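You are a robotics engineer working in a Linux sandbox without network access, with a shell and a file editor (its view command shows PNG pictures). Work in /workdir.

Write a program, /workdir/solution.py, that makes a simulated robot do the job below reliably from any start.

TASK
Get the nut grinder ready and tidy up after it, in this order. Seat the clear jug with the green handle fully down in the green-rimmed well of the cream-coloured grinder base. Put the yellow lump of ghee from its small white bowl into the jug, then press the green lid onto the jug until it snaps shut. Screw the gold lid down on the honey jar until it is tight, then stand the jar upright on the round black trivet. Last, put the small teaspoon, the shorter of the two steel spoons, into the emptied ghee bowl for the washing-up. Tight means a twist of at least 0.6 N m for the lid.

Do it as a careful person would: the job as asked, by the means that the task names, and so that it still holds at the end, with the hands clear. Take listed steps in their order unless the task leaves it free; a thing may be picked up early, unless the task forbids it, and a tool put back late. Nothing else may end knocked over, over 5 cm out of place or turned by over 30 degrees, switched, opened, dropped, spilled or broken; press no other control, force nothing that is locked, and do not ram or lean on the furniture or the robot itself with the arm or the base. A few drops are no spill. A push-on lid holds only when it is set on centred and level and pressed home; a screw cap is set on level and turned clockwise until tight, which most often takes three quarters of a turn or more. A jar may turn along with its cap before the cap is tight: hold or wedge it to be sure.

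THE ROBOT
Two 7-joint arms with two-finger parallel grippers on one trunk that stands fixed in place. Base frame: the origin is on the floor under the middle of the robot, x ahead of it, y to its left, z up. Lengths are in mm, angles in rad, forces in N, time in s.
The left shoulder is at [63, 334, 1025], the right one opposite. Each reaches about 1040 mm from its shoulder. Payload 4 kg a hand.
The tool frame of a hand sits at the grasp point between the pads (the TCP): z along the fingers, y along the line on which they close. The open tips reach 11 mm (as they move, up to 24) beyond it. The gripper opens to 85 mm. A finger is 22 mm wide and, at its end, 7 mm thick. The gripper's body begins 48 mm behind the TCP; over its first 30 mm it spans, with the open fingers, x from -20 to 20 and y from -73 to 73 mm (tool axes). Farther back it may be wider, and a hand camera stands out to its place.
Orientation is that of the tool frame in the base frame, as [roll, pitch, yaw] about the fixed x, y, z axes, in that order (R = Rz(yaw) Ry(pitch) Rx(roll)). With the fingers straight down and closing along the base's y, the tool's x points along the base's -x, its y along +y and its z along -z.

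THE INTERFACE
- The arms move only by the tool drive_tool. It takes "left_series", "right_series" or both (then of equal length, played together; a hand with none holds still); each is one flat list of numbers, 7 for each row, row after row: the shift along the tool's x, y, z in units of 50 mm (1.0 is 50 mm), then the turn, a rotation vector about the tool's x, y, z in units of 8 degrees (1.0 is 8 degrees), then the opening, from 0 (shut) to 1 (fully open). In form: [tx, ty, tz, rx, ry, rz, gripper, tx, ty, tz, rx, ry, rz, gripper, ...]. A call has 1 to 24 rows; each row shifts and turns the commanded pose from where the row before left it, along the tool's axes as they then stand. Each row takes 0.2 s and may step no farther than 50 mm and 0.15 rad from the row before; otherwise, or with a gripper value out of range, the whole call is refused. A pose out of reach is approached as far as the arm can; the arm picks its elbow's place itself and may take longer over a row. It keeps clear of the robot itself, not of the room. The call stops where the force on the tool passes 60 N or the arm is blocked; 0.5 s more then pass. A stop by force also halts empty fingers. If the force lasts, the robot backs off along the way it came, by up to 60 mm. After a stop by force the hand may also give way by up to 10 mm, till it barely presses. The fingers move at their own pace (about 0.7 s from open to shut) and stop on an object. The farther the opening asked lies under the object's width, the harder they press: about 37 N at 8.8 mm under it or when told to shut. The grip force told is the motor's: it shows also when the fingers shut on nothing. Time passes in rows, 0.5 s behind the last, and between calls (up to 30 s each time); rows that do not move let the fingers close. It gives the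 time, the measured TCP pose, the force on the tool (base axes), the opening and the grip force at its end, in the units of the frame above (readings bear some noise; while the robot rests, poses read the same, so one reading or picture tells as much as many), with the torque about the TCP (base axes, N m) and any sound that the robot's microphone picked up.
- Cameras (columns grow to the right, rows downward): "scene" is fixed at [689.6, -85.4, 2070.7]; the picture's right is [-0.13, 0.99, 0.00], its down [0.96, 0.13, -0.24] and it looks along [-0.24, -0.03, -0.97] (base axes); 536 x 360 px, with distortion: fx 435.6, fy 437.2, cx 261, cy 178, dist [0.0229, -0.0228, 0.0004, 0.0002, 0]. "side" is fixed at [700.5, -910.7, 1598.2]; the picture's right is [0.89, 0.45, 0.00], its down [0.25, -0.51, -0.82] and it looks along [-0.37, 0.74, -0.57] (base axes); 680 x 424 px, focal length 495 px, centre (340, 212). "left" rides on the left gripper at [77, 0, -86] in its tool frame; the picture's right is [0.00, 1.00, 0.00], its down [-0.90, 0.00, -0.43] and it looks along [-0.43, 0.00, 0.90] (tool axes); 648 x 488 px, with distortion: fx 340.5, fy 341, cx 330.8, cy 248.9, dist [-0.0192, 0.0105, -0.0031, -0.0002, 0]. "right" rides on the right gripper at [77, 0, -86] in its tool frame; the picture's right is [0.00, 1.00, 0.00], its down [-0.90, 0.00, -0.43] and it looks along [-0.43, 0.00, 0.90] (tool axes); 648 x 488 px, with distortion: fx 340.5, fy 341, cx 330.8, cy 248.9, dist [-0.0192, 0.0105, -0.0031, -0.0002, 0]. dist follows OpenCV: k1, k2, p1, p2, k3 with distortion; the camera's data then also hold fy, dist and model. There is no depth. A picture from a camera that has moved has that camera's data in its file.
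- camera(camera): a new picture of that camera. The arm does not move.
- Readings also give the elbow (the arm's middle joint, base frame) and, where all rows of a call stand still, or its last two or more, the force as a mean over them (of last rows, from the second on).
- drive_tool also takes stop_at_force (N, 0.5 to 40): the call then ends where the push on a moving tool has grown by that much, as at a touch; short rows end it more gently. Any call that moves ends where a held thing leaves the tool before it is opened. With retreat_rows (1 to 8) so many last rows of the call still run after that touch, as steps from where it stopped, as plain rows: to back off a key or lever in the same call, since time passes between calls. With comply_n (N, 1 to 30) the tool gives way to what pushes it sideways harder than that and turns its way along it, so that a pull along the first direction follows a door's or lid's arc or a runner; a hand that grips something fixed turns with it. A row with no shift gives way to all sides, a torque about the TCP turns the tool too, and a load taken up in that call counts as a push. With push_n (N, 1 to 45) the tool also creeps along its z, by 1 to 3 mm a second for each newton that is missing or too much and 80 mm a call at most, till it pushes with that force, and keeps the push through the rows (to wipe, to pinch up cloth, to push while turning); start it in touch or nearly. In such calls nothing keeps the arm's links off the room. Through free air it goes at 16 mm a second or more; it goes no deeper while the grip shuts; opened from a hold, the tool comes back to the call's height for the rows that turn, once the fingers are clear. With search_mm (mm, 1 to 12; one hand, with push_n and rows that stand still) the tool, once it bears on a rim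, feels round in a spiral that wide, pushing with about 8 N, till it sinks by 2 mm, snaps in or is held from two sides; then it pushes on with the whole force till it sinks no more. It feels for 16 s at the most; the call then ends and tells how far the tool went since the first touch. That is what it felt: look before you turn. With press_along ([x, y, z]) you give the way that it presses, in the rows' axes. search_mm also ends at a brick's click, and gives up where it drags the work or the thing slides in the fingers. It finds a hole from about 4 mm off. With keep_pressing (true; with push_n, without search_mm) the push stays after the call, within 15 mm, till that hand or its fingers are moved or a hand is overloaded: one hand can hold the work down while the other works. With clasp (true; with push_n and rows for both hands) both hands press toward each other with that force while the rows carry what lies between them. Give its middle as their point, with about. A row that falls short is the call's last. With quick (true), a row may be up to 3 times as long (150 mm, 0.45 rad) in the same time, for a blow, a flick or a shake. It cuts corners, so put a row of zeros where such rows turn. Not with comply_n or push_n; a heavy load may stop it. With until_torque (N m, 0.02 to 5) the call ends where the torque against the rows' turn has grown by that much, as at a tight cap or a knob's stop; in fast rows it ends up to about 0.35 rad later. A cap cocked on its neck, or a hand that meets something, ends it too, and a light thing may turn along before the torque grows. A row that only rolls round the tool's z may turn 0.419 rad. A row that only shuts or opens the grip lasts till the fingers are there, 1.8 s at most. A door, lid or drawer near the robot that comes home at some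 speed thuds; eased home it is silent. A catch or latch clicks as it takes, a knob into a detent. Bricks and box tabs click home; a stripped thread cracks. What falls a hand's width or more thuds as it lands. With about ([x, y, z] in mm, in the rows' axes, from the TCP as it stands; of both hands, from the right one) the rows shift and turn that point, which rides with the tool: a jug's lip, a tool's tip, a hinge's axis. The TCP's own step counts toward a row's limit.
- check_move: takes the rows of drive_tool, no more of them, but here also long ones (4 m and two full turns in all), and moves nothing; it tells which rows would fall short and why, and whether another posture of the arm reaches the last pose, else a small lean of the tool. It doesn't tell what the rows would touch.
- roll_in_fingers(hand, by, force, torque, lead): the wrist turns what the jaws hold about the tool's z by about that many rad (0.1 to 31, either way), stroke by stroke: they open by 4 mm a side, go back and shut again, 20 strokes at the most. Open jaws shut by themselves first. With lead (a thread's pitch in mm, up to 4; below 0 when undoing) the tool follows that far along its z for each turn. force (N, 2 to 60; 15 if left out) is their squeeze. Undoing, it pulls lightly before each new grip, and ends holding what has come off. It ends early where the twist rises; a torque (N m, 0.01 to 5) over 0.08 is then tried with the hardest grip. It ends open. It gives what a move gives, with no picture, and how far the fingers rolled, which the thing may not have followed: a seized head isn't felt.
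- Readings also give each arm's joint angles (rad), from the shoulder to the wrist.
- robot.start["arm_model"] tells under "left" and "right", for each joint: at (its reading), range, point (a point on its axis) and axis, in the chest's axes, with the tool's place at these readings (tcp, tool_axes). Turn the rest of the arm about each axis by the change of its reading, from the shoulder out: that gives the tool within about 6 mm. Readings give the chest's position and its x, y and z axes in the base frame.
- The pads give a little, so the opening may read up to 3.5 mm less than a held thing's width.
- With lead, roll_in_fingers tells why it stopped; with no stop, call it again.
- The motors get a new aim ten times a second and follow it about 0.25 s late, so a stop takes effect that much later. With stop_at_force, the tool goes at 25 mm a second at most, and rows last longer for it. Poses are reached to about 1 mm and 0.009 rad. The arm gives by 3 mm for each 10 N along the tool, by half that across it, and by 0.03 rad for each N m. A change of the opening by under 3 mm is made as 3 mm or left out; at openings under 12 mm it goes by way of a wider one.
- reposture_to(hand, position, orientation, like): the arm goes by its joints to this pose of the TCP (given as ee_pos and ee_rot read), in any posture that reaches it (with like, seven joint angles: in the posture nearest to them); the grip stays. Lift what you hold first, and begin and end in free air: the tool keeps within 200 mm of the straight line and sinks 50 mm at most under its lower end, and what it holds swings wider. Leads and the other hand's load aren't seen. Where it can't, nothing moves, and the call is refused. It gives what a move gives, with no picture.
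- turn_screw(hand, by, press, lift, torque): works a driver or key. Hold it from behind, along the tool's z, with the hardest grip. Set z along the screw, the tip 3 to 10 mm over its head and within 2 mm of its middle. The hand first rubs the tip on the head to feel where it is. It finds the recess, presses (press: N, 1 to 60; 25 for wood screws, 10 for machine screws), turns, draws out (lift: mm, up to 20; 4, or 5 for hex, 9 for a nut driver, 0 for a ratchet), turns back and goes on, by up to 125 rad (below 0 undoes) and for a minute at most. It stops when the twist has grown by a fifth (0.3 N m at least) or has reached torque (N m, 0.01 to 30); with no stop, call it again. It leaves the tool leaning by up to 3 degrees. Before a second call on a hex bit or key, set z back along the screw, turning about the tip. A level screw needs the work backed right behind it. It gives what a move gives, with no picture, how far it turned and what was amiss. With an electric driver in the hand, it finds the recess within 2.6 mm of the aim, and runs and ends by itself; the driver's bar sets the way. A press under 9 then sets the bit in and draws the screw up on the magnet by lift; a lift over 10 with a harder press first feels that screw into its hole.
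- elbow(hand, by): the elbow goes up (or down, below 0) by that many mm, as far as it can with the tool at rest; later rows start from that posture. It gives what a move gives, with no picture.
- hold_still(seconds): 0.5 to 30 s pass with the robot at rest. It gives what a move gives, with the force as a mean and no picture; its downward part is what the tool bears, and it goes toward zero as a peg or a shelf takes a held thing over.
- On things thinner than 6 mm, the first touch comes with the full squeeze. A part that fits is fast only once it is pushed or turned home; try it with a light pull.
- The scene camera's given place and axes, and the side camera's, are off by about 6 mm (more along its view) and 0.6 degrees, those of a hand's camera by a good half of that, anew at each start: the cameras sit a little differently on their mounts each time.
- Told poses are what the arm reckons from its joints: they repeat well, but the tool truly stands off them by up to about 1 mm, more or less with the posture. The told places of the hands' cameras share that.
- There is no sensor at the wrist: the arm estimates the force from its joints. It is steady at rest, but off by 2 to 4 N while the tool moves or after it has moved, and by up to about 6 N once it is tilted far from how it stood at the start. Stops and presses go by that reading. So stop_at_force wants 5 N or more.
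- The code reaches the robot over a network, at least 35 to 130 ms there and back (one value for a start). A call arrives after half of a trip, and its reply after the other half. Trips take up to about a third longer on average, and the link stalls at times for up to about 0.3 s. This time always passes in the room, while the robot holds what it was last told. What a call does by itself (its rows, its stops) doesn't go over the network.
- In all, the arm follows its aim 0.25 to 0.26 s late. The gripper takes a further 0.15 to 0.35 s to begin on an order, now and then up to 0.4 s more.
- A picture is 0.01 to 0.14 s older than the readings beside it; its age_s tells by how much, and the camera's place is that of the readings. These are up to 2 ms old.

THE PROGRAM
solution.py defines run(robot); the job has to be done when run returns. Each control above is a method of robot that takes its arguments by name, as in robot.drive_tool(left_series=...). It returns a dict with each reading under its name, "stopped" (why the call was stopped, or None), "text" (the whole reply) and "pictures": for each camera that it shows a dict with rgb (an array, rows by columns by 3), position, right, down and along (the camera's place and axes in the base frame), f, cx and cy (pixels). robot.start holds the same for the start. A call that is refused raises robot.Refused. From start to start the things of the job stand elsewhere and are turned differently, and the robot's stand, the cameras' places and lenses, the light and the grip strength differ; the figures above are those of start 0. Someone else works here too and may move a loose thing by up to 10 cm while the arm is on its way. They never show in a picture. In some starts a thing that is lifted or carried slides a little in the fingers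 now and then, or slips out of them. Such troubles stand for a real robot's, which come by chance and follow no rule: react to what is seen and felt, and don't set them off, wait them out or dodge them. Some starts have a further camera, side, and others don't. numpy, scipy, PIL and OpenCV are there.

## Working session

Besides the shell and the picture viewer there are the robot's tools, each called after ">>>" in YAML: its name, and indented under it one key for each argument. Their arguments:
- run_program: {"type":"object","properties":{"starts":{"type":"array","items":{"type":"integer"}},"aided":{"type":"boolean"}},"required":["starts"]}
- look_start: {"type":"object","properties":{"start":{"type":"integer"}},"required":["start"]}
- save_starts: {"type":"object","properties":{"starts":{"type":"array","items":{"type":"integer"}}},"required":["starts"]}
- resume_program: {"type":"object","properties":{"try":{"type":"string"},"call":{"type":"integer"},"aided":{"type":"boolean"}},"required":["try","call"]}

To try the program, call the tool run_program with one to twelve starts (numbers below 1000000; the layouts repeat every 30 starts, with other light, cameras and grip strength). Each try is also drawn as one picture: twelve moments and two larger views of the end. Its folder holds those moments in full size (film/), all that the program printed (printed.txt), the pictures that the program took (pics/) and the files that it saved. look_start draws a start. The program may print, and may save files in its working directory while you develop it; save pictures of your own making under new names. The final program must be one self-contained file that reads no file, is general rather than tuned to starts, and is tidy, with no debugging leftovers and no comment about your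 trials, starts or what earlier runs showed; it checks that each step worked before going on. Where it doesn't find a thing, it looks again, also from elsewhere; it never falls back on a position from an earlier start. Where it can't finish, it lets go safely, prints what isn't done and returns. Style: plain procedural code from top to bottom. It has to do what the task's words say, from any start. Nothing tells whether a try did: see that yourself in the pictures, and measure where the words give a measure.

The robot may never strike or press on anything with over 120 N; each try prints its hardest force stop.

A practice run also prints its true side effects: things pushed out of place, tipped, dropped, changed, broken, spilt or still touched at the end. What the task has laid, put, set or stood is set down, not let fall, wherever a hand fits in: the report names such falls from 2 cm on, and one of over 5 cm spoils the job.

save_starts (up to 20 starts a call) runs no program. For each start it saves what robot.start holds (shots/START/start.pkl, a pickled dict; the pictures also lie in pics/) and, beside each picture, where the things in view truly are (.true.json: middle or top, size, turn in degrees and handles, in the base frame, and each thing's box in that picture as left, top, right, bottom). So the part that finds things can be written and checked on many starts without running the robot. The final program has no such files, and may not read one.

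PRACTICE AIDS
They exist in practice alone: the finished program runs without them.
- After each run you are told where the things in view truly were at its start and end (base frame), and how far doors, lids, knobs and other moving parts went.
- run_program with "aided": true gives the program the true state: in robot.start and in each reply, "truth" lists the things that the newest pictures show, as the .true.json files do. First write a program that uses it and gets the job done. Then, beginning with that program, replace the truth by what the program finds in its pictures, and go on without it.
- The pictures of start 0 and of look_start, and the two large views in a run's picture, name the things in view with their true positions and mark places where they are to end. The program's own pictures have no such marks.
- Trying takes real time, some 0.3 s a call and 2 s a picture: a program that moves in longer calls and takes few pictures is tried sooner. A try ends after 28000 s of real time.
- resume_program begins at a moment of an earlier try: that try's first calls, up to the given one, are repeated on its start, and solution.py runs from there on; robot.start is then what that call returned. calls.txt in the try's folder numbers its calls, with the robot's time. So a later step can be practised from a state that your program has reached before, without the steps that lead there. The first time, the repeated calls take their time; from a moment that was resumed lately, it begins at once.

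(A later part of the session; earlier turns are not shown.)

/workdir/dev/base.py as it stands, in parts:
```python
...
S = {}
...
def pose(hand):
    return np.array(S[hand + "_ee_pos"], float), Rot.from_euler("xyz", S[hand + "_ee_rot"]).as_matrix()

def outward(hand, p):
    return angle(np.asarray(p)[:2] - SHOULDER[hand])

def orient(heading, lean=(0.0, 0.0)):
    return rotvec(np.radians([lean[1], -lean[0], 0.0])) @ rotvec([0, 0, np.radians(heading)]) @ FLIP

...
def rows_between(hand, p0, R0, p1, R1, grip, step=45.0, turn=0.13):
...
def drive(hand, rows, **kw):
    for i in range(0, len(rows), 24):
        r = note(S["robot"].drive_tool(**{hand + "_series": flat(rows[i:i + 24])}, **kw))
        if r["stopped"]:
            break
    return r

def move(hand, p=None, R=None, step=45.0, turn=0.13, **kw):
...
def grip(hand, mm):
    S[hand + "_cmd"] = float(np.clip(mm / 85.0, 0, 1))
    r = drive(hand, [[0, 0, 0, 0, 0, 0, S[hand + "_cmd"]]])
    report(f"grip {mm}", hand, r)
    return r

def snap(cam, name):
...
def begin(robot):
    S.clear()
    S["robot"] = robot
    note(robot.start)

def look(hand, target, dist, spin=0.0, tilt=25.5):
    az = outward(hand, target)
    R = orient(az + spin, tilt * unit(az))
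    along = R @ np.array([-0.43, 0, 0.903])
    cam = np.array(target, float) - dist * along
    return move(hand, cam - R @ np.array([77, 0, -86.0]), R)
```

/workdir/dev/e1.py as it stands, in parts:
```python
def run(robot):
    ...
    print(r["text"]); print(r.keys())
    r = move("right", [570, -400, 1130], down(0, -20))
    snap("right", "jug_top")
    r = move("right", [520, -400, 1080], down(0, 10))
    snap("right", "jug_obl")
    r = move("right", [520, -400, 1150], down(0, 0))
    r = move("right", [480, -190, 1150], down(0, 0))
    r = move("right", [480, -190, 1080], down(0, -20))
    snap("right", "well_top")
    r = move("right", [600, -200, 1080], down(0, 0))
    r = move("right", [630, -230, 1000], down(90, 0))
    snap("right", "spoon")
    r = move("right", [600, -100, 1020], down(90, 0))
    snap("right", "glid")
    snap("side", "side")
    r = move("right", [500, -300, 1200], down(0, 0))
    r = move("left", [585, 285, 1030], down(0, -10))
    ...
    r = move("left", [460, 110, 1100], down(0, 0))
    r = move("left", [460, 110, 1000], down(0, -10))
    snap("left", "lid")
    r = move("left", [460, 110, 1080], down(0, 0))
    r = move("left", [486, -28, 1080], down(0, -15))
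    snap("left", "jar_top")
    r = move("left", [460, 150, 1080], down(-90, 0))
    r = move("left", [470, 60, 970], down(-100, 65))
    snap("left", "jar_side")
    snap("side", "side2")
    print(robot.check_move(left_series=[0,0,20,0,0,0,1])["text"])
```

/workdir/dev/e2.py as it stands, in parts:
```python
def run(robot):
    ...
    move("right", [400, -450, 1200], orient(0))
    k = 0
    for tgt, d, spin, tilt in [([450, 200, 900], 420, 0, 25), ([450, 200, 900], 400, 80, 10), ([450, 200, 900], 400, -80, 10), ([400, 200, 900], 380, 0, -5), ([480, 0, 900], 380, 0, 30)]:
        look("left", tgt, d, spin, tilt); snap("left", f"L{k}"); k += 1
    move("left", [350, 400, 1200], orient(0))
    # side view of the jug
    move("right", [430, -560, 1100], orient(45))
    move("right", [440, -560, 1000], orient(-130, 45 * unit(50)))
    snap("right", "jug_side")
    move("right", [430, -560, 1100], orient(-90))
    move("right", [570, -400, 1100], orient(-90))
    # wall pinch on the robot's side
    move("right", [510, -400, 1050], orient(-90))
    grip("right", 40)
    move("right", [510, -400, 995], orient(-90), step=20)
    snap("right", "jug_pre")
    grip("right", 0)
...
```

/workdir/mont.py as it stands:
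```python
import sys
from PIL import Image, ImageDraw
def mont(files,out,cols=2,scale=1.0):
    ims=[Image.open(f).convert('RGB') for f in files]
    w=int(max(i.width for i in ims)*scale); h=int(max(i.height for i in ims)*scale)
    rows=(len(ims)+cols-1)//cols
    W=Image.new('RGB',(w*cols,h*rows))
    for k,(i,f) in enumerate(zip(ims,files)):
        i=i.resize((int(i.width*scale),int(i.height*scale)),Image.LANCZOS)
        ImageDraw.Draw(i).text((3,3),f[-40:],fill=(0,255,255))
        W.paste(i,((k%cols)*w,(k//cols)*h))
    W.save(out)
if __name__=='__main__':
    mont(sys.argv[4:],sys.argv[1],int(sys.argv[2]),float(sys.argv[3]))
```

View /workdir/m0.png

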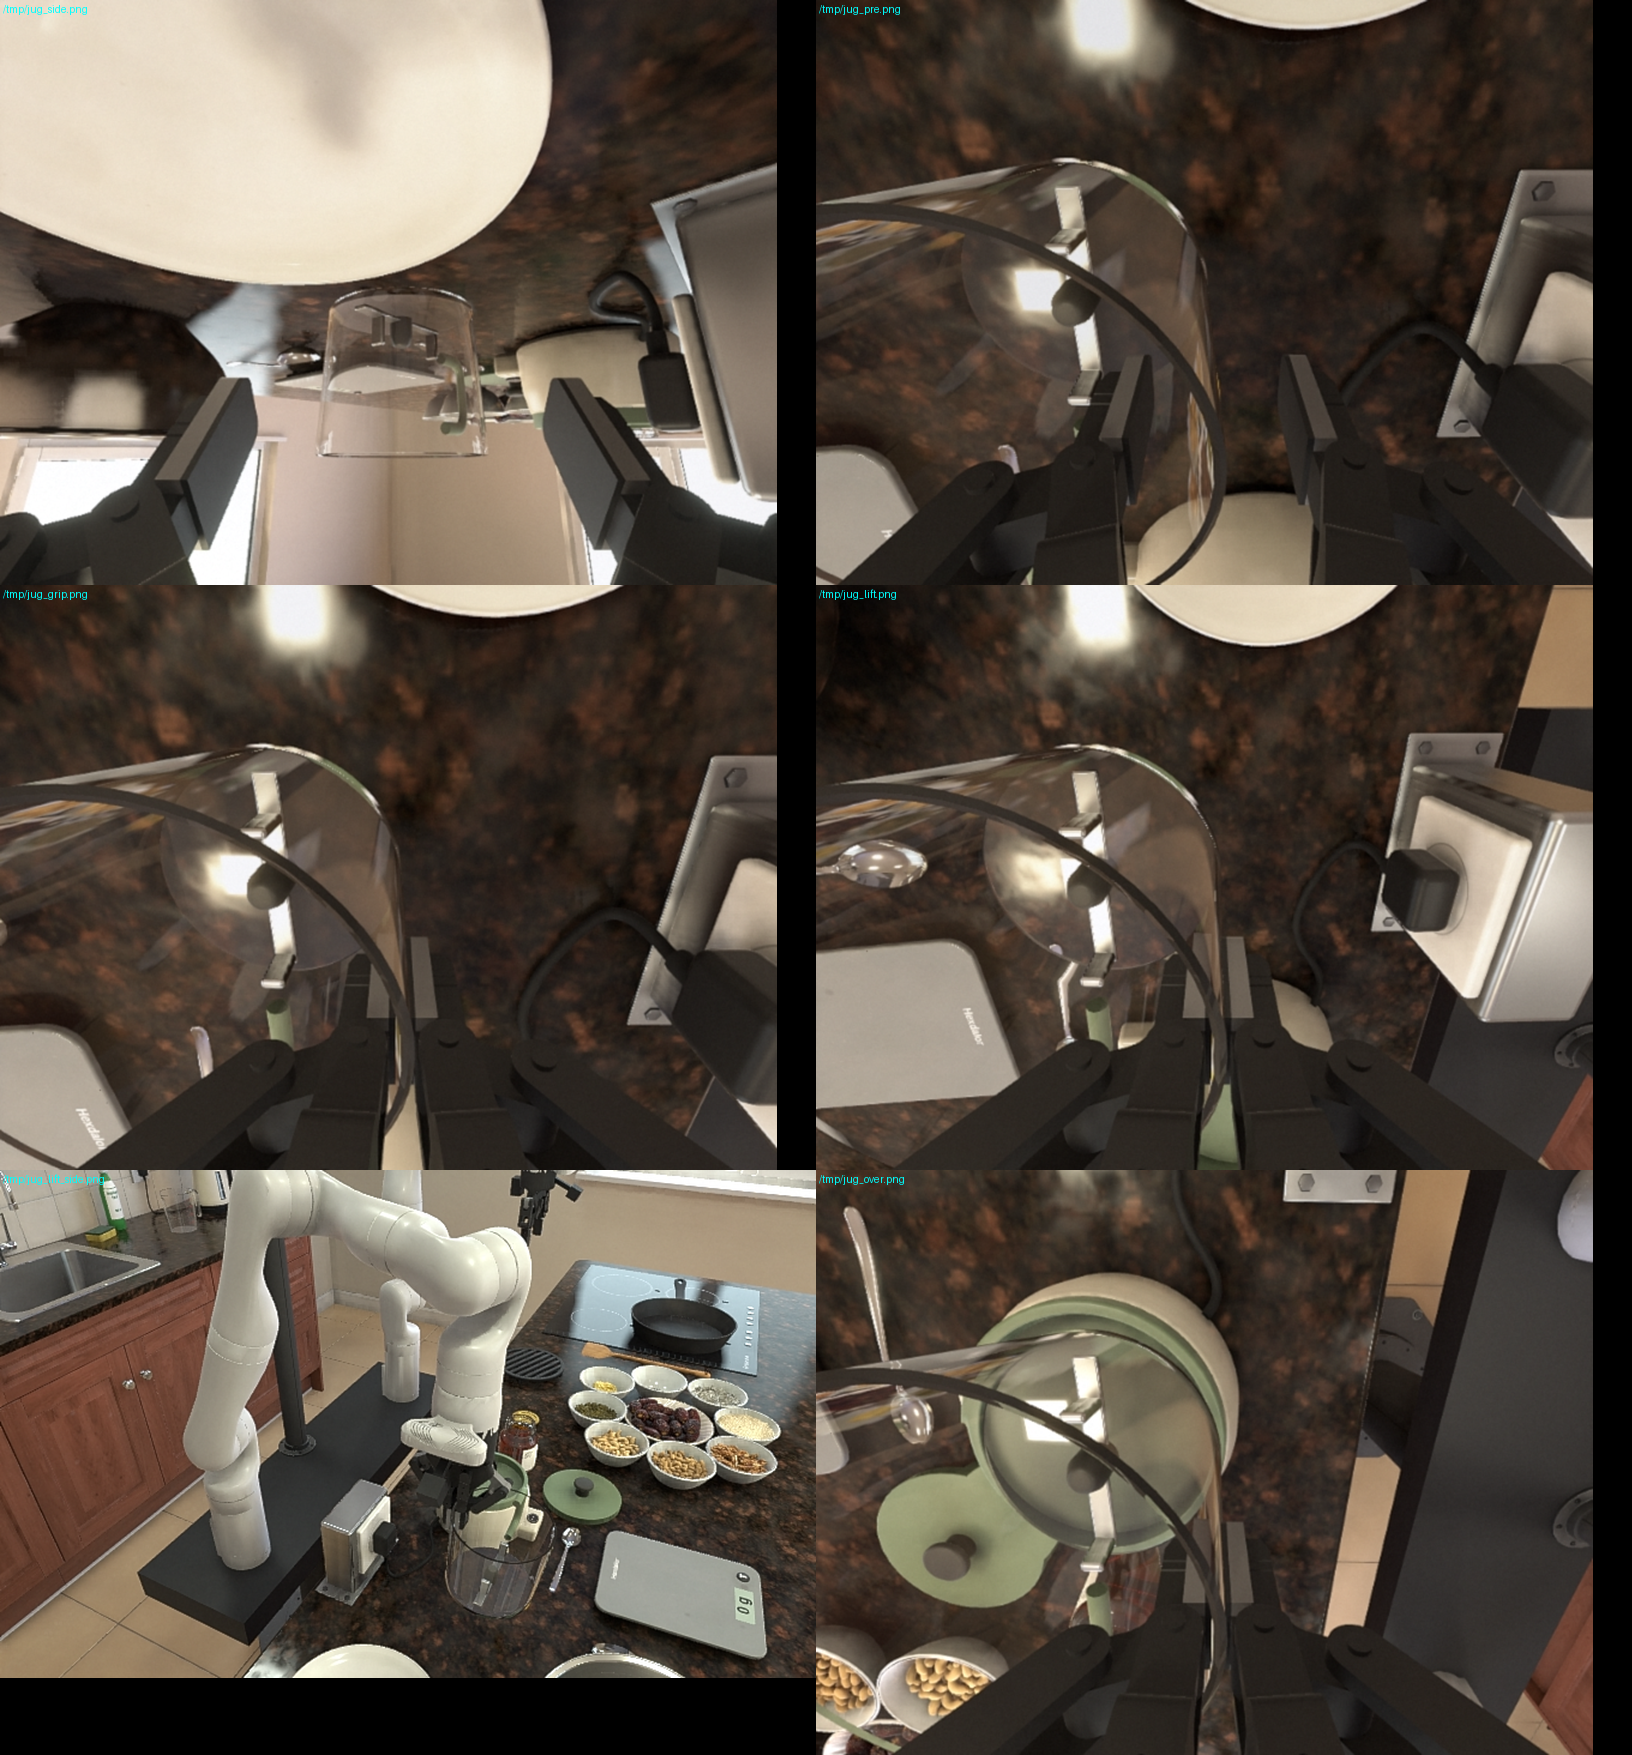

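View /workdir/m1.png

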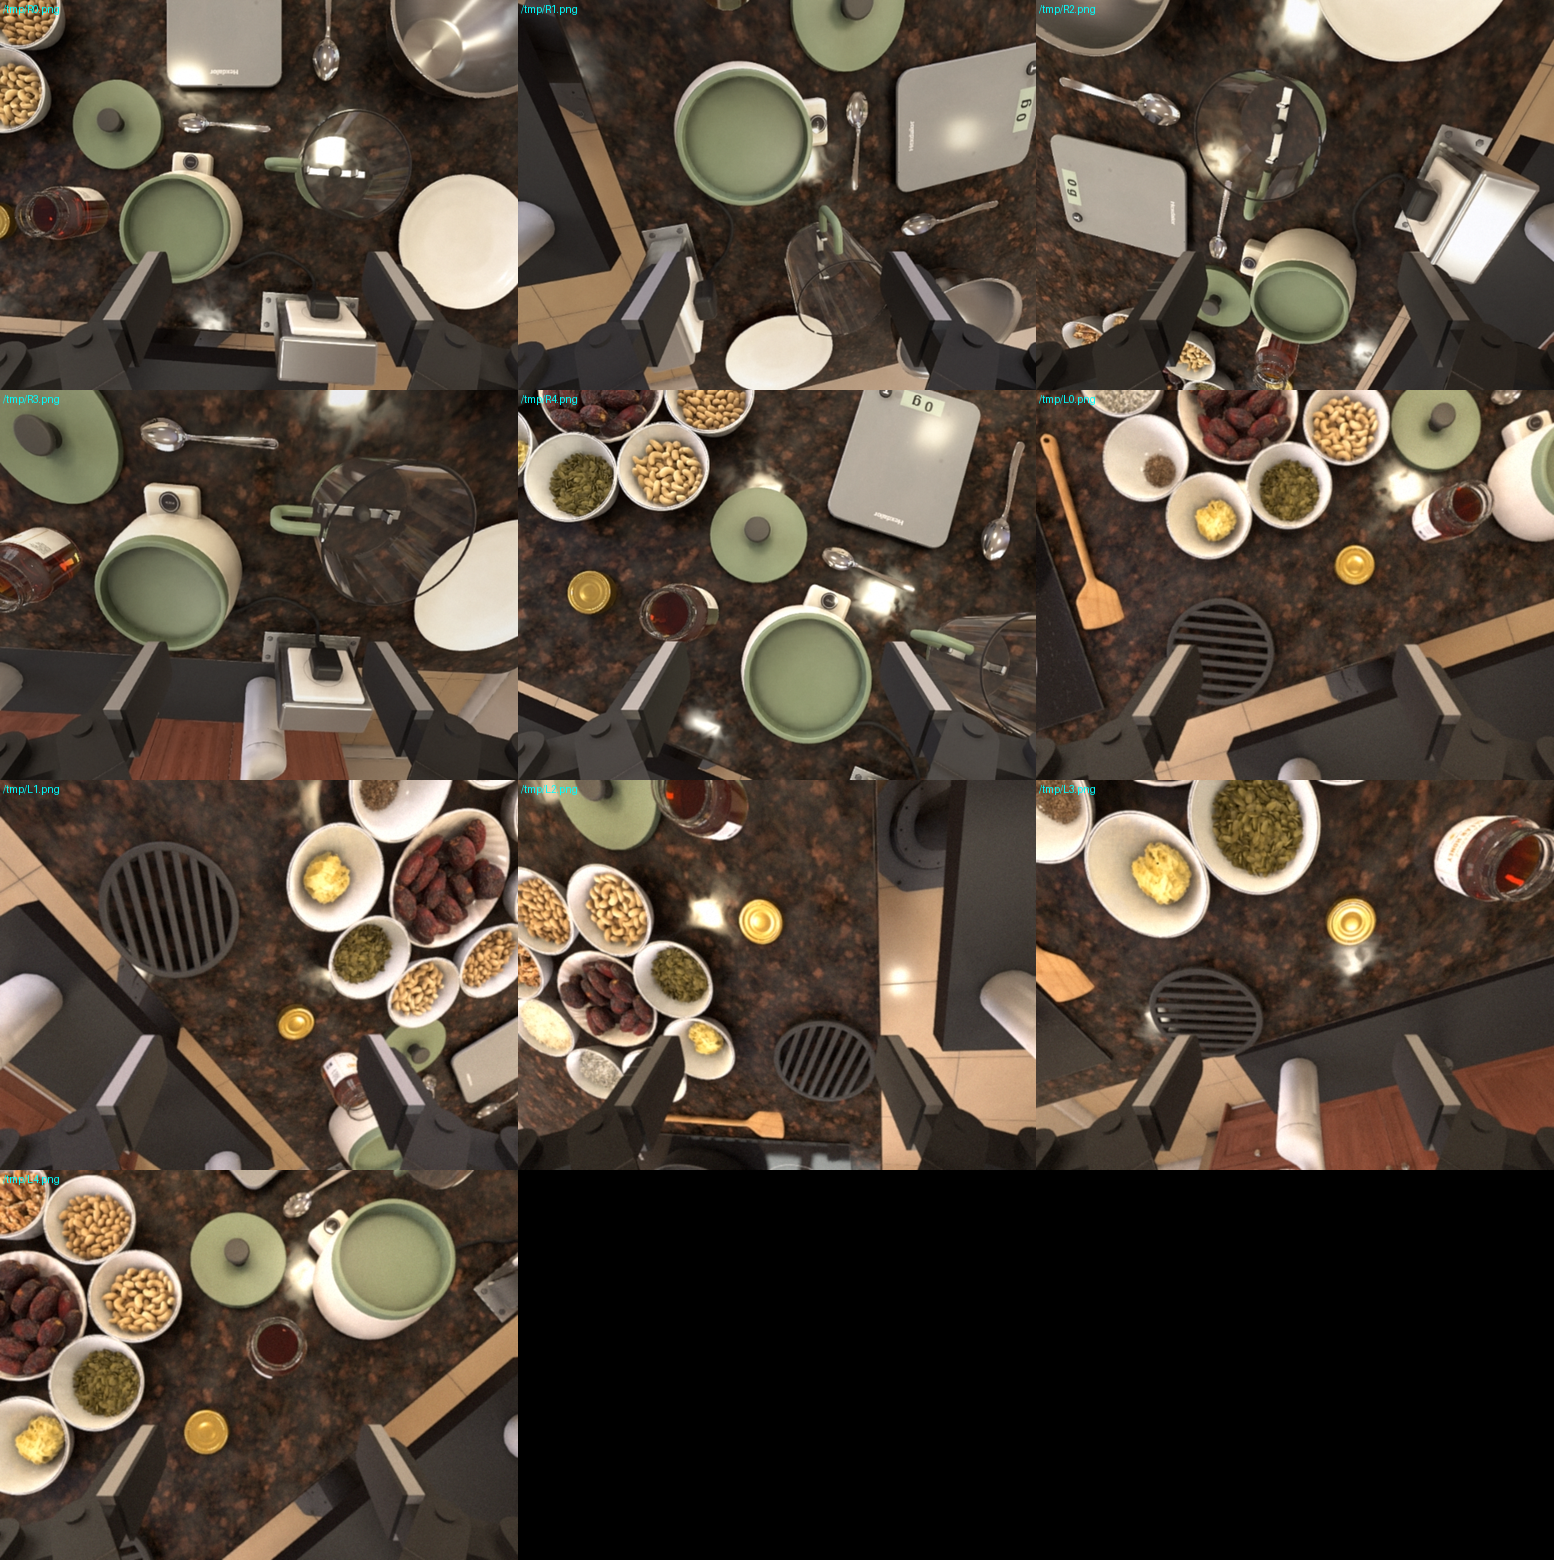

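```bash
cd /workdir/dev && cat > vis0.py <<'E'
import numpy as np, cv2, pickle
from scipy.spatial.transform import Rotation as Rot
from scipy.optimize import least_squares

def rotvec(v):
    return Rot.from_rotvec(np.asarray(v, float)).as_matrix()

def view(pic, fix=np.zeros(7)):
    axes = np.array([pic["right"], pic["down"], pic["along"]], float)
    u, _, vt = np.linalg.svd(axes)
    axes = u @ vt
    s = 1 + fix[6]
    return {"rgb": pic["rgb"], "at": np.array(pic["position"], float) + fix[:3] @ axes, "axes": rotvec(fix[3:6]) @ axes,
            "f": s * np.array([pic["f"], pic.get("fy", pic["f"])]), "c": np.array([pic["cx"], pic["cy"]], float),
            "dist": np.array(pic.get("dist", np.zeros(5)), float)}

def bend(n, d):
    x, y = n[..., 0], n[..., 1]
    r2 = np.minimum(x * x + y * y, 2.5)
    k = 1 + r2 * (d[0] + r2 * (d[1] + r2 * d[4]))
    return np.stack([x * k + 2 * d[2] * x * y + d[3] * (r2 + 2 * x * x), y * k + d[2] * (r2 + 2 * y * y) + 2 * d[3] * x * y], -1)

def project(v, P):
    q = (np.asarray(P, float) - v["at"]) @ v["axes"].T
    return bend(q[..., :2] / np.maximum(q[..., 2:], 1e-3), v["dist"]) * v["f"] + v["c"]

def rays(v, px):
    m = (np.asarray(px, float) - v["c"]) / v["f"]
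    n = m
    for _ in range(4):
        n = n + m - bend(n, v["dist"])
    return np.concatenate([n, np.ones_like(n[..., :1])], -1) @ v["axes"]

def on_level(v, px, z):
    d = rays(v, px)
    return v["at"] + d * ((z - v["at"][2]) / d[..., 2:])

def sample(v, P, img=None):
    px = np.clip(project(v, P), -50, 5000).astype(np.float32)
    img = v["rgb"].astype(np.float32) if img is None else img
    return cv2.remap(img, px[..., 0], px[..., 1], cv2.INTER_LINEAR, borderValue=(np.nan,)*4)

def grid(centre, half, z, res=1.0):
    t = np.arange(-half, half + 1e-6, res)
    X, Y = np.meshgrid(centre[0] + t, centre[1] + t, indexing="ij")
    return np.stack([X, Y, np.full_like(X, z)], -1)

def matches(views, centre, z, reach):
    G = grid(centre, 330, z)
    tex = []
    for v in views:
        g = sample(v, G)
        bad = ~(g.max(-1) < 150)
        g = np.nan_to_num(np.log(g[..., 0] + 15), nan=4.0)
        tex.append((cv2.GaussianBlur(g, (0, 0), 1.2) - cv2.GaussianBlur(g, (0, 0), 6), cv2.blur(bad.astype(np.float32), (49, 49)) < 0.005))
    out = []
    h = 18
    for a in range(len(views)):
        for b in range(a + 1, len(views)):
            for i in range(40, 621, 28):
                for j in range(40, 621, 28):
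                    if not (tex[a][1][i, j] and tex[b][1][i, j]):
                        continue
                    m = cv2.matchTemplate(tex[b][0][i - h - reach:i + h + reach + 1, j - h - reach:j + h + reach + 1], tex[a][0][i - h:i + h + 1, j - h:j + h + 1], cv2.TM_CCOEFF_NORMED)
                    r, c = np.unravel_index(m.argmax(), m.shape)
                    if m[r, c] < 0.7 or min(r, c) == 0 or max(r, c) == 2 * reach:
                        continue
                    dr = (m[r + 1, c] - m[r - 1, c]) / (4 * m[r, c] - 2 * m[r + 1, c] - 2 * m[r - 1, c])
                    dc = (m[r, c + 1] - m[r, c - 1]) / (4 * m[r, c] - 2 * m[r, c + 1] - 2 * m[r, c - 1])
                    out.append([a, b, *project(views[a], G[i, j]), *project(views[b], G[i, j] + [r + dr - reach, c + dc - reach, 0])])
    return np.array(out)

def calibrate(pics, centre, z0=900.0, zsig=5.0, fsig=0.003):
    x = np.zeros(8)
    sig = np.array([3, 3, 4, .006, .006, .006, fsig, zsig])
    for reach in (18, 4):
        M = matches([view(p, x[:7]) for p in pics], centre, z0 + x[7], reach)
        def res(x):
            A, B = np.zeros((len(M), 3)), np.zeros((len(M), 3))
            for k, p in enumerate(pics):
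                v = view(p, x[:7])
                A[M[:, 0] == k] = on_level(v, M[M[:, 0] == k, 2:4], z0 + x[7])
                B[M[:, 1] == k] = on_level(v, M[M[:, 1] == k, 4:6], z0 + x[7])
            return np.concatenate([(A - B)[:, :2].ravel(), 2 * x / sig])
        r0 = res(x)
        s = least_squares(res, x, loss="soft_l1", f_scale=1.0, x_scale=sig)
        x = s.x
        print(len(M), np.median(abs(r0)).round(2), np.median(abs(s.fun)).round(2), x.round(4))
    return x
E
python3 - <<'E'
import sys,time; sys.path.insert(0,'/workdir/dev')
from vis0 import *
d='/workdir/runs/004_start0/'
R=[pickle.load(open(d+f'R{k}.pkl','rb')) for k in range(5)]
L=[pickle.load(open(d+f'L{k}.pkl','rb')) for k in range(5)]
out={}
for n,P,c in (('right',R,(520,-250)),('left',L,(480,150))):
    t=time.time()
    calibrate(P,c,fsig=.02)
    calibrate(P[:4],c,fsig=.00001)
    calibrate(P,c,fsig=.00001)
    out[n]=calibrate(P,c,zsig=.01,fsig=.00001); print(time.time()-t)
pickle.dump(out,open('/workdir/dev/cal0.pkl','wb'))
E
```

```text
219 3.19 0.23 [-7.4420e-01 -1.3361e+00  3.1669e+00 -7.2000e-03 -2.6000e-03  5.0000e-04
 -3.7000e-03 -7.1890e-01]
238 0.21 0.21 [-8.3550e-01 -1.4728e+00  3.8623e+00 -7.0000e-03 -2.9000e-03  5.0000e-04
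 -5.0000e-03 -8.9290e-01]
175 3.28 0.24 [-0.7405 -1.7911  0.4017 -0.0065 -0.0026  0.     -0.     -1.3176]
180 0.22 0.2 [-1.0416e+00 -2.1822e+00  4.6800e-01 -6.0000e-03 -3.3000e-03  6.0000e-04
 -0.0000e+00 -1.7357e+00]
219 3.19 0.25 [-7.0000e-01 -1.6293e+00  1.8500e+00 -6.5000e-03 -2.5000e-03  3.0000e-04
 -0.0000e+00 -8.2760e-01]
235 0.23 0.23 [-7.7510e-01 -1.8845e+00  2.0055e+00 -6.1000e-03 -2.7000e-03  3.0000e-04
 -0.0000e+00 -1.0427e+00]
219 3.19 0.29 [-7.2600e-01 -1.1106e+00  1.6596e+00 -6.9000e-03 -2.6000e-03  7.0000e-04
 -0.0000e+00 -2.0000e-04]
237 0.26 0.27 [-8.2900e-01 -1.2849e+00  1.6847e+00 -6.5000e-03 -2.9000e-03  8.0000e-04
 -0.0000e+00 -2.0000e-04]
4.787639856338501
583 1.98 0.22 [ 1.3881e+00 -3.5602e+00  2.3260e+00  3.5000e-03 -1.3000e-03 -3.5000e-03
 -2.2000e-03  6.3190e-01]
516 0.18 0.14 [ 1.2750e+00 -3.8170e+00  1.3249e+00  4.0000e-03 -1.6000e-03 -3.3000e-03
  1.1000e-03  2.2770e-01]
415 3.09 0.28 [ 1.2658e+00 -3.8030e+00  5.0522e+00  4.6000e-03 -1.4000e-03 -4.1000e-03
  0.0000e+00  1.2768e+00]
340 0.23 0.15 [ 1.2126e+00 -3.9526e+00  2.0573e+00  4.2000e-03 -1.6000e-03 -5.6000e-03
  0.0000e+00  1.2410e-01]
583 1.98 0.22 [ 1.2961e+00 -3.8028e+00  1.5760e+00  4.0000e-03 -1.5000e-03 -3.5000e-03
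 -0.0000e+00  5.4910e-01]
515 0.18 0.15 [ 1.3243e+00 -3.7067e+00  1.6799e+00  3.8000e-03 -1.4000e-03 -3.3000e-03
  0.0000e+00  2.6800e-01]
583 1.98 0.21 [ 1.2859e+00 -4.1459e+00  1.7452e+00  4.2000e-03 -1.5000e-03 -3.2000e-03
  0.0000e+00  4.0000e-04]
520 0.17 0.15 [ 1.2915e+00 -3.8627e+00  1.7653e+00  3.8000e-03 -1.5000e-03 -3.1000e-03
  0.0000e+00  1.0000e-04]
5.687648057937622
```

```bash
cd /workdir/dev && cat > meas.py <<'E'
from vis0 import *
cal=pickle.load(open('/workdir/dev/cal0.pkl','rb'))
def ld(run,n,hand): 
    return view(pickle.load(open(f'/workdir/runs/{run}/{n}.pkl','rb')),cal[hand][:7])
def tile(v,c,z,half,radii,size=520,gam=0.7,label=''):
    res=2*half/(size-1)
    g=np.nan_to_num(sample(v,grid(c,half,z,res)))
    g=(255*(g/255)**gam).astype(np.uint8)[:size,:size].copy()
    for r in radii:
        for a in np.radians(np.arange(0,360,10)):
            cv2.circle(g,(int(round((half+r*np.cos(a))/res)),int(round((half+r*np.sin(a))/res))),1,(255,0,0),-1)
    cv2.putText(g,f'{label} z{z} r{radii}',(4,16),0,0.5,(0,255,255),1)
    return g
def vtile(v,c,dirn,half,zc,size=520,gam=0.7,label=''):
    t=np.linspace(-half,half,size)
    Z,U=np.meshgrid(zc-t,t,indexing='ij')
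    P=np.stack([c[0]+U*dirn[0],c[1]+U*dirn[1],Z],-1)
    g=np.nan_to_num(sample(v,P)); g=(255*(g/255)**gam).astype(np.uint8).copy()
    for u in range(-half//10*10+10,half,10):
        for z in range(int(zc-half)//10*10+10,int(zc+half),10):
            cv2.circle(g,(int((u+half)/2/half*(size-1)),int((zc+half-z)/2/half*(size-1))),1,(255,0,0) if u and z%50 else (0,255,0),-1)
    cv2.putText(g,label,(4,16),0,0.5,(0,255,255),1)
    return g
def save(T,cols,out):
    while len(T)%cols: T.append(np.zeros_like(T[0]))
    cv2.imwrite(out,np.vstack([np.hstack(T[i:i+cols]) for i in range(0,len(T),cols)])[...,::-1])
if __name__=='__main__':
    a='003_start0'; b='004_start0'
    T=[tile(ld(a,'well_top','right'),(480,-190),988,80,[54,60],label='well'),
       tile(ld(a,'jug_top','right'),(570,-400),1010,110,[59,62],label='jug'),
       vtile(ld(b,'jug_side','right'),(570,-400),(np.cos(np.radians(140)),np.sin(np.radians(140))),80,960,label='jug side'),
       tile(ld(a,'glid','right'),(620,-70),910,80,[67],label='glid'),
       tile(ld(a,'ghee','left'),(585,285),949,70,[57],label='bowl'),
       tile(ld(a,'lid','left'),(460,110),914,40,[30],label='lid'),
       tile(ld(a,'jar_top','left'),(486,-28),996,50,[27],label='jar'),
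       vtile(ld(a,'jar_side','left'),(486,-28),(1,0),70,950,label='jar side'),
       tile(ld(a,'spoon','right'),(630,-230),905,80,[70],label='spoon')]
    save(T,3,'/workdir/m0.png')
E
python3 meas.py
```

```text
(no output)
```

View /workdir/m0.png

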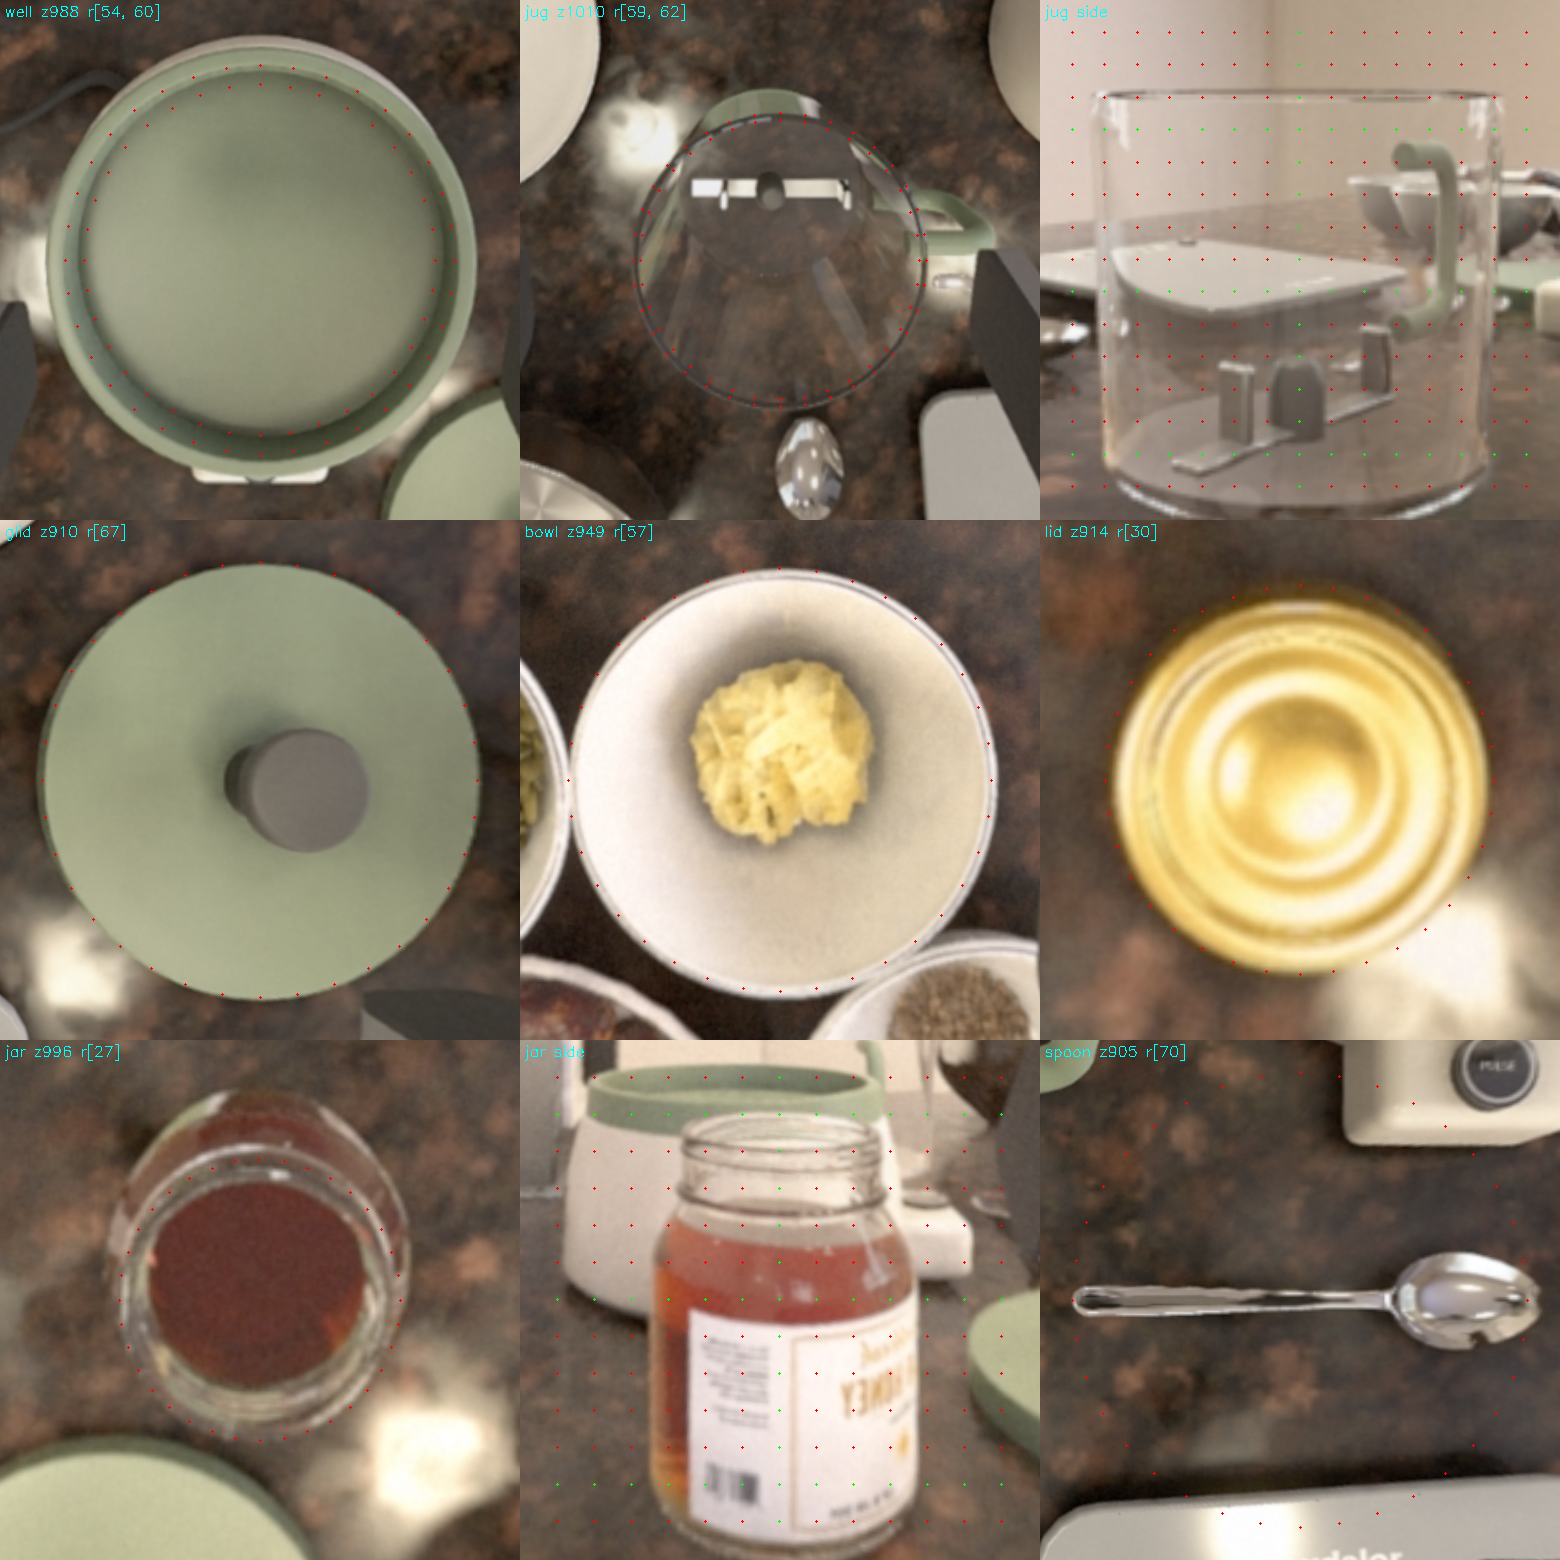

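```bash
cd /workdir/dev && cat > e3.py <<'E'
def run(robot):
    begin(robot)
    move("left", [350, 300, 1220], orient(-60))
    move("right", [450, -400, 1200], orient(-90))
    # tracked command, no resync
    p, R = pose("right")
    rng = np.random.default_rng(0)
    for k in range(10):
        q = np.array([450, -400, 1150]) + rng.uniform(-60, 60, 3); Q = orient(-90 + rng.uniform(-20, 20))
        r = drive("right", rows_between("right", p, R, q, Q, 1.0)); p, R = q, Q
        m, M = pose("right")
        print("tracked", np.round(m - p, 1), np.round(Rot.from_matrix(M @ R.T).as_rotvec(), 3))
    for k in range(3):
        r = drive("right", [[0, 0, 0, 0, 0, 0, 1.0]])
        m, M = pose("right")
        print("zero", np.round(m - p, 1), np.round(Rot.from_matrix(M @ R.T).as_rotvec(), 3))
    for k in range(6):
        q = p + [0.5, 0, 0]
        r = drive("right", rows_between("right", p, R, q, R, 1.0)); p = q
        m, M = pose("right")
        print("small", np.round(m - p, 1), np.round(Rot.from_matrix(M @ R.T).as_rotvec(), 3))
    R = orient(-90, (2.5, 0))
    move("right", [510, -400, 1050], R)
    grip("right", 30)
    move("right", [510, -400, 997], R, step=20)
    grip("right", 0)
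    move("right", [510, -400, 1097], R, step=20)
    snap("right", "jug_lift"); print(S["truth"].get("grinder jug"))
    move("right", [420, -190, 1097], R, step=30)
    move("right", [420, -190, 1090], R, step=30)
    snap("right", "jug_over"); print(S["truth"].get("grinder jug"))
    move("right", [420, -190, 1060], R, step=4, stop_at_force=7)
    snap("right", "jug_in"); print(S["truth"].get("grinder jug"))
    grip("right", 25)
    move("right", [420, -190, 1130], R, step=20)
    look("right", [480, -190, 1083], 180); snap("right", "jug_seated"); print(S["truth"].get("grinder jug"))
    move("right", [350, -480, 1200], orient(0))
    # ghee
    az = outward("left", [585, 285])
    move("left", [585, 285, 1050], orient(az))
    grip("left", 62)
    move("left", [585, 285, 960], orient(az))
    snap("left", "ghee_above")
    move("left", [585, 285, 925], orient(az), step=3, stop_at_force=5)
    move("left", pose("left")[0] + [0, 0, 2], orient(az), step=3)
    for w in (56, 53, 50, 47, 44, 41):
        r = grip("left", w)
        if r["left_finger_force"] > 4: break
    snap("left", "ghee_grip"); print(S["truth"].get("ghee lump"))
    move("left", [585, 285, 1050], orient(az), step=15)
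    snap("left", "ghee_lift"); print(S["truth"].get("ghee lump"))
E
cat base.py e3.py > ../solution.py
```

```text
(no output)
```

>>> run_program:
  starts: [0]
  aided: true

```text
start 0: the program ran to its end; ended at 69 s after 51 calls; force stops 0; side effects: ghee is still touched; picture: runs/005_start0/film.png
truly, at the start (base frame, mm): grinder jug middle [570.0, -378.0, 955.0], turned 90.0 degrees; grinder well top [480.0, -190.0, 973.0], turned 90.0 degrees; ghee lump middle [584.0, 285.0, 919.0]; honey jar middle [486.0, -28.0, 948.0], turned 128.0 degrees; trivet middle [400.0, 341.0, 909.0], turned -114.0 degrees; teaspoon middle [630.0, -230.0, 907.0], turned 90.0 degrees; ghee bowl middle [585.0, 285.0, 925.0], turned 90.0 degrees; lid middle [460.0, 110.0, 907.0], turned 90.0 degrees; nut grinder plug middle [387.0, -380.0, 978.0], turned 90.0 degrees; side plate middle [480.0, -600.0, 910.0], turned 90.0 degrees; pumpkin seed bowl middle [590.0, 169.0, 925.0], turned 90.0 degrees; nut grinder middle [493.0, -190.0, 944.0], turned 90.0 degrees; cashew bowl middle [646.0, 68.0, 925.0], turned 90.0 degrees; grinder lid middle [620.0, -70.0, 918.0], turned 90.0 degrees; date middle [674.0, 179.0, 947.0], turned 87.0 degrees; date middle [674.0, 157.0, 936.0], turned 113.0 degrees
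truly, at the end (base frame, mm): grinder jug middle [480.0, -169.0, 1029.0], turned 91.0 degrees; grinder well top [480.0, -190.0, 973.0], turned 90.0 degrees; ghee lump middle [583.0, 284.0, 1026.0]; honey jar middle [486.0, -28.0, 948.0], turned 128.0 degrees; trivet middle [400.0, 341.0, 909.0], turned -114.0 degrees; teaspoon middle [630.0, -230.0, 907.0], turned 90.0 degrees; ghee bowl middle [585.0, 285.0, 925.0], turned 90.0 degrees; date middle [657.0, 213.0, 941.0], turned 90.0 degrees; date middle [679.0, 247.0, 937.0], turned 35.0 degrees; date middle [693.0, 230.0, 934.0], turned 32.0 degrees; pumpkin seed bowl middle [590.0, 169.0, 925.0], turned 90.0 degrees; cardamom bowl middle [686.0, 342.0, 925.0], turned 90.0 degrees; date middle [674.0, 179.0, 947.0], turned 87.0 degrees; date middle [671.0, 205.0, 923.0], turned 74.0 degrees; date middle [713.0, 252.0, 922.0], turned 11.0 degrees; date middle [704.0, 205.0, 933.0], turned 42.0 degrees
truly, parts that move: grinder beater turns from 0 (shut) to 360 (open) degrees: 0 at the start, -0.1 to 0 on the way, -0.1 at the end; pulse key slides from 0 (shut) to 2 (open) mm: -0 at the start, -0 to -0 on the way, -0 at the end
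, -0.3, -0.33] w 24.8 ff 0.1 t 48.2 stop None []
{'name': 'grinder jug', 'centre': [480.0, -169.0, 1029.0], 'size': [169.0, 124.0, 110.0], 'yaw': 91.0, 'tilt': 0, 'foot_top_z': [974.0, 1084.0]}
move err [-1.8  0.9  0.9] rot [ 0.001 -0.    -0.003] right p [348.2, -479.1, 1200.9] F [-0.9, -0.4, 0.4] M [0.18, -0.03, -0.21] w 24.8 ff 0.0 t 50.3 stop None []
move err [-0.9  0.   0.8] rot [ 0.001 -0.002  0.002] left p [584.1, 285.0, 1050.8] F [0.7, -0.1, -1.0] M [0.03, 0.09, -0.19] w 85.2 ff 0.1 t 53.3 stop None []
grip 62 left p [585.2, 285.1, 1049.8] F [0.1, -0.2, -0.4] M [-0.02, 0.0, -0.12] w 62.4 ff 0.0 t 55.4 stop None []
move err [-0.6 -0.2  0.4] rot [0.002 0.003 0.002] left p [584.4, 284.8, 960.4] F [-1.7, -1.1, -0.4] M [0.07, -0.27, 0.03] w 62.4 ff 0.0 t 56.4 stop None []
move err [ 0.6  0.2 13. ] rot [0.002 0.003 0.002] left p [585.6, 285.2, 938.0] F [-0.6, -0.4, 0.4] M [0.11, -0.19, 0.05] w 62.4 ff 0.0 t 59.0 stop stopped in row 9 (left hand): the force on the tool changed by as much as was asked; the commanded pose now lies on the row's line, as far along as the tool got ["stopped in row 9 (left hand): the force on the tool changed by as much as was asked; the commanded pose now lies on the row's line, as far along as the tool got"]
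move err [0.  0.1 0.1] rot [-0.006  0.003 -0.006] left p [585.6, 285.3, 940.1] F [-0.7, -0.1, -1.0] M [0.02, -0.21, -0.03] w 62.4 ff 0.1 t 59.9 stop None []
grip 56 left p [585.3, 284.9, 940.1] F [-0.6, 0.3, -1.2] M [-0.03, -0.14, -0.01] w 56.4 ff 0.1 t 61.1 stop None []
grip 53 left p [585.3, 284.8, 940.1] F [-0.5, 0.1, -1.1] M [-0.01, -0.13, 0.0] w 53.2 ff 0.2 t 62.4 stop None []
grip 50 left p [585.3, 284.9, 940.1] F [-0.4, 0.2, -1.0] M [0.0, -0.13, -0.01] w 50.4 ff 0.7 t 63.7 stop None []
grip 47 left p [585.3, 284.9, 940.5] F [-1.0, 0.5, -0.5] M [-0.01, -0.21, -0.01] w 48.0 ff 1.8 t 65.0 stop None []
grip 44 left p [585.4, 284.9, 940.5] F [-1.0, 0.4, 0.8] M [-0.02, -0.19, -0.01] w 45.2 ff 4.5 t 66.2 stop None []
{'name': 'ghee lump', 'centre': [584.0, 284.0, 918.0], 'corners': [[558.0, 296.0, 922.0], [576.0, 257.0, 916.0], [611.0, 266.0, 915.0], [594.0, 309.0, 916.0]], 'top_z': 937.0}
move err [ 0.6  0.  -0.7] rot [0.002 0.004 0.002] left p [585.6, 285.0, 1049.3] F [0.4, -0.7, -1.2] M [0.04, -0.01, -0.12] w 44.4 ff 2.5 t 68.5 stop None []
{'name': 'ghee lump', 'centre': [583.0, 284.0, 1026.0], 'corners': [[558.0, 295.0, 1031.0], [576.0, 257.0, 1024.0], [610.0, 266.0, 1020.0], [594.0, 309.0, 1024.0]], 'top_z': 1045.0}
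```

```bash
cd /workdir; cat > pk.py <<'E'
import pickle,sys,glob
from PIL import Image
from mont import mont
run=sorted(glob.glob('/workdir/runs/*'))[-1] if sys.argv[1]=='last' else glob.glob('/workdir/runs/'+sys.argv[1]+'*')[0]
fs=[]
for n in sys.argv[4:]:
    p=pickle.load(open(f'{run}/{n}.pkl','rb')); Image.fromarray(p['rgb']).save(f'/tmp/{n}.png'); fs.append(f'/tmp/{n}.png')
mont(fs,'/workdir/m0.png',int(sys.argv[2]),float(sys.argv[3]))
E
cat $(ls -d runs/* | tail -1)/printed.txt | cut -c1-260 | head -32; python3 pk.py last 3 0.8 jug_over jug_in jug_seated ghee_above ghee_grip ghee_lift
```

```text
move err [ 0.   0.  -0.5] rot [-0.003  0.     0.002] left p [350.0, 300.0, 1219.5] F [-0.6, -0.9, -0.4] M [0.08, -0.22, -0.11] w 85.2 ff 0.0 t 4.1 stop None []
move err [ 0.7  0.3 -0.3] rot [ 0.003 -0.001 -0.   ] right p [450.7, -399.7, 1199.7] F [-0.1, -0.9, 0.2] M [0.13, 0.03, -0.2] w 85.2 ff 0.1 t 7.6 stop None []
tracked [-0.8 -1.2  0.3] [-0.     0.006 -0.003]
tracked [ 0.2 -0.2  0.1] [-0.004 -0.004 -0.003]
tracked [ 0.2 -0.4  0.2] [-0.007 -0.004 -0.   ]
tracked [-0.3 -0.9  0.5] [0.003 0.003 0.   ]
tracked [-0.4 -0.4  0.7] [-0.005 -0.001 -0.002]
tracked [-0.2 -0.1  1. ] [-0.007 -0.002 -0.003]
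tracked [-0.2 -1.2  0.4] [-0.001  0.002 -0.002]
tracked [-0.1 -1.1  0.7] [-0.002 -0.003 -0.006]
tracked [ 0.7 -0.6  0.2] [-0.    -0.002 -0.001]
tracked [ 0.5 -0.1  0.3] [-0.004  0.004 -0.002]
zero [ 0.4 -0.3 -0.2] [-0.002  0.004 -0.002]
zero [ 0.4 -0.3 -0.1] [-0.002  0.004 -0.002]
zero [ 0.4 -0.3 -0.2] [-0.002  0.004 -0.002]
small [-0.1 -0.3 -0.1] [-0.002  0.004 -0.002]
small [ 0.5 -0.1 -0.3] [-0.002  0.004 -0.002]
small [-0.  -0.1 -0.2] [-0.002  0.004 -0.002]
small [ 0.3 -0.2 -0.1] [-0.002  0.004 -0.002]
small [-0.2 -0.3  0. ] [-0.002  0.004 -0.002]
small [ 0.6 -1.1 -0.1] [-0.002  0.004 -0.002]
move err [-0.1  0.3  0.7] rot [-0.003  0.    -0.   ] right p [509.9, -399.7, 1050.7] F [-1.2, 0.0, 1.5] M [0.26, -0.11, -0.3] w 85.2 ff 0.4 t 30.4 stop None []
grip 30 right p [509.8, -399.5, 1050.2] F [-1.0, 0.0, 0.7] M [0.26, -0.07, -0.3] w 30.4 ff 0.1 t 32.0 stop None []
move err [1.2 0.6 0.6] rot [-0.003  0.    -0.   ] right p [511.2, -399.4, 997.6] F [-0.4, 0.5, 0.5] M [0.27, -0.1, -0.13] w 30.4 ff 0.0 t 33.2 stop None []
grip 0 right p [511.1, -399.7, 997.5] F [-0.8, -0.2, 0.6] M [0.28, -0.15, -0.25] w 3.6 ff 32.7 t 34.6 stop None []
move err [-0.6  0.3  0. ] rot [-0.005  0.005 -0.   ] right p [509.4, -399.7, 1097.0] F [-0.6, 0.0, -2.9] M [0.13, 0.13, -0.13] w 3.6 ff 33.5 t 36.2 stop None []
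{'name': 'grinder jug', 'centre': [568.0, -378.0, 1053.0], 'size': [169.0, 124.0, 110.0], 'yaw': 91.0, 'tilt': 1, 'foot_top_z': [997.0, 1110.0]}
move err [-1.7  0.3 -0.7] rot [ 0.002 -0.005  0.007] right p [418.3, -189.7, 1096.3] F [-0.3, -0.6, -3.3] M [0.37, 0.05, -0.18] w 3.6 ff 32.9 t 38.5 stop None []
move err [ 0.2 -0.7 -0.2] rot [ 0.004  0.    -0.002] right p [420.2, -190.7, 1089.8] F [-0.8, 0.8, -2.2] M [0.07, -0.01, -0.15] w 3.6 ff 32.9 t 39.5 stop None []
{'name': 'grinder jug', 'centre': [479.0, -169.0, 1047.0], 'size': [169.0, 124.0, 110.0], 'yaw': 91.0, 'tilt': 1, 'foot_top_z': [991.0, 1103.0]}
move err [ 0.8 -0.3 11.6] rot [ 0.002 -0.006 -0.002] right p [420.8, -190.3, 1071.6] F [-1.7, 0.3, -1.6] M [0.19, -0.26, -0.2] w 3.6 ff 33.2 t 41.7 stop stopped in row 8 (right hand): the force on the tool changed by as much as was asked; the commanded pose no
{'name': 'grinder jug', 'centre': [480.0, -169.0, 1029.0], 'size': [169.0, 124.0, 110.0], 'yaw': 91.0, 'tilt': 0, 'foot_top_z': [974.0, 1084.0]}
```

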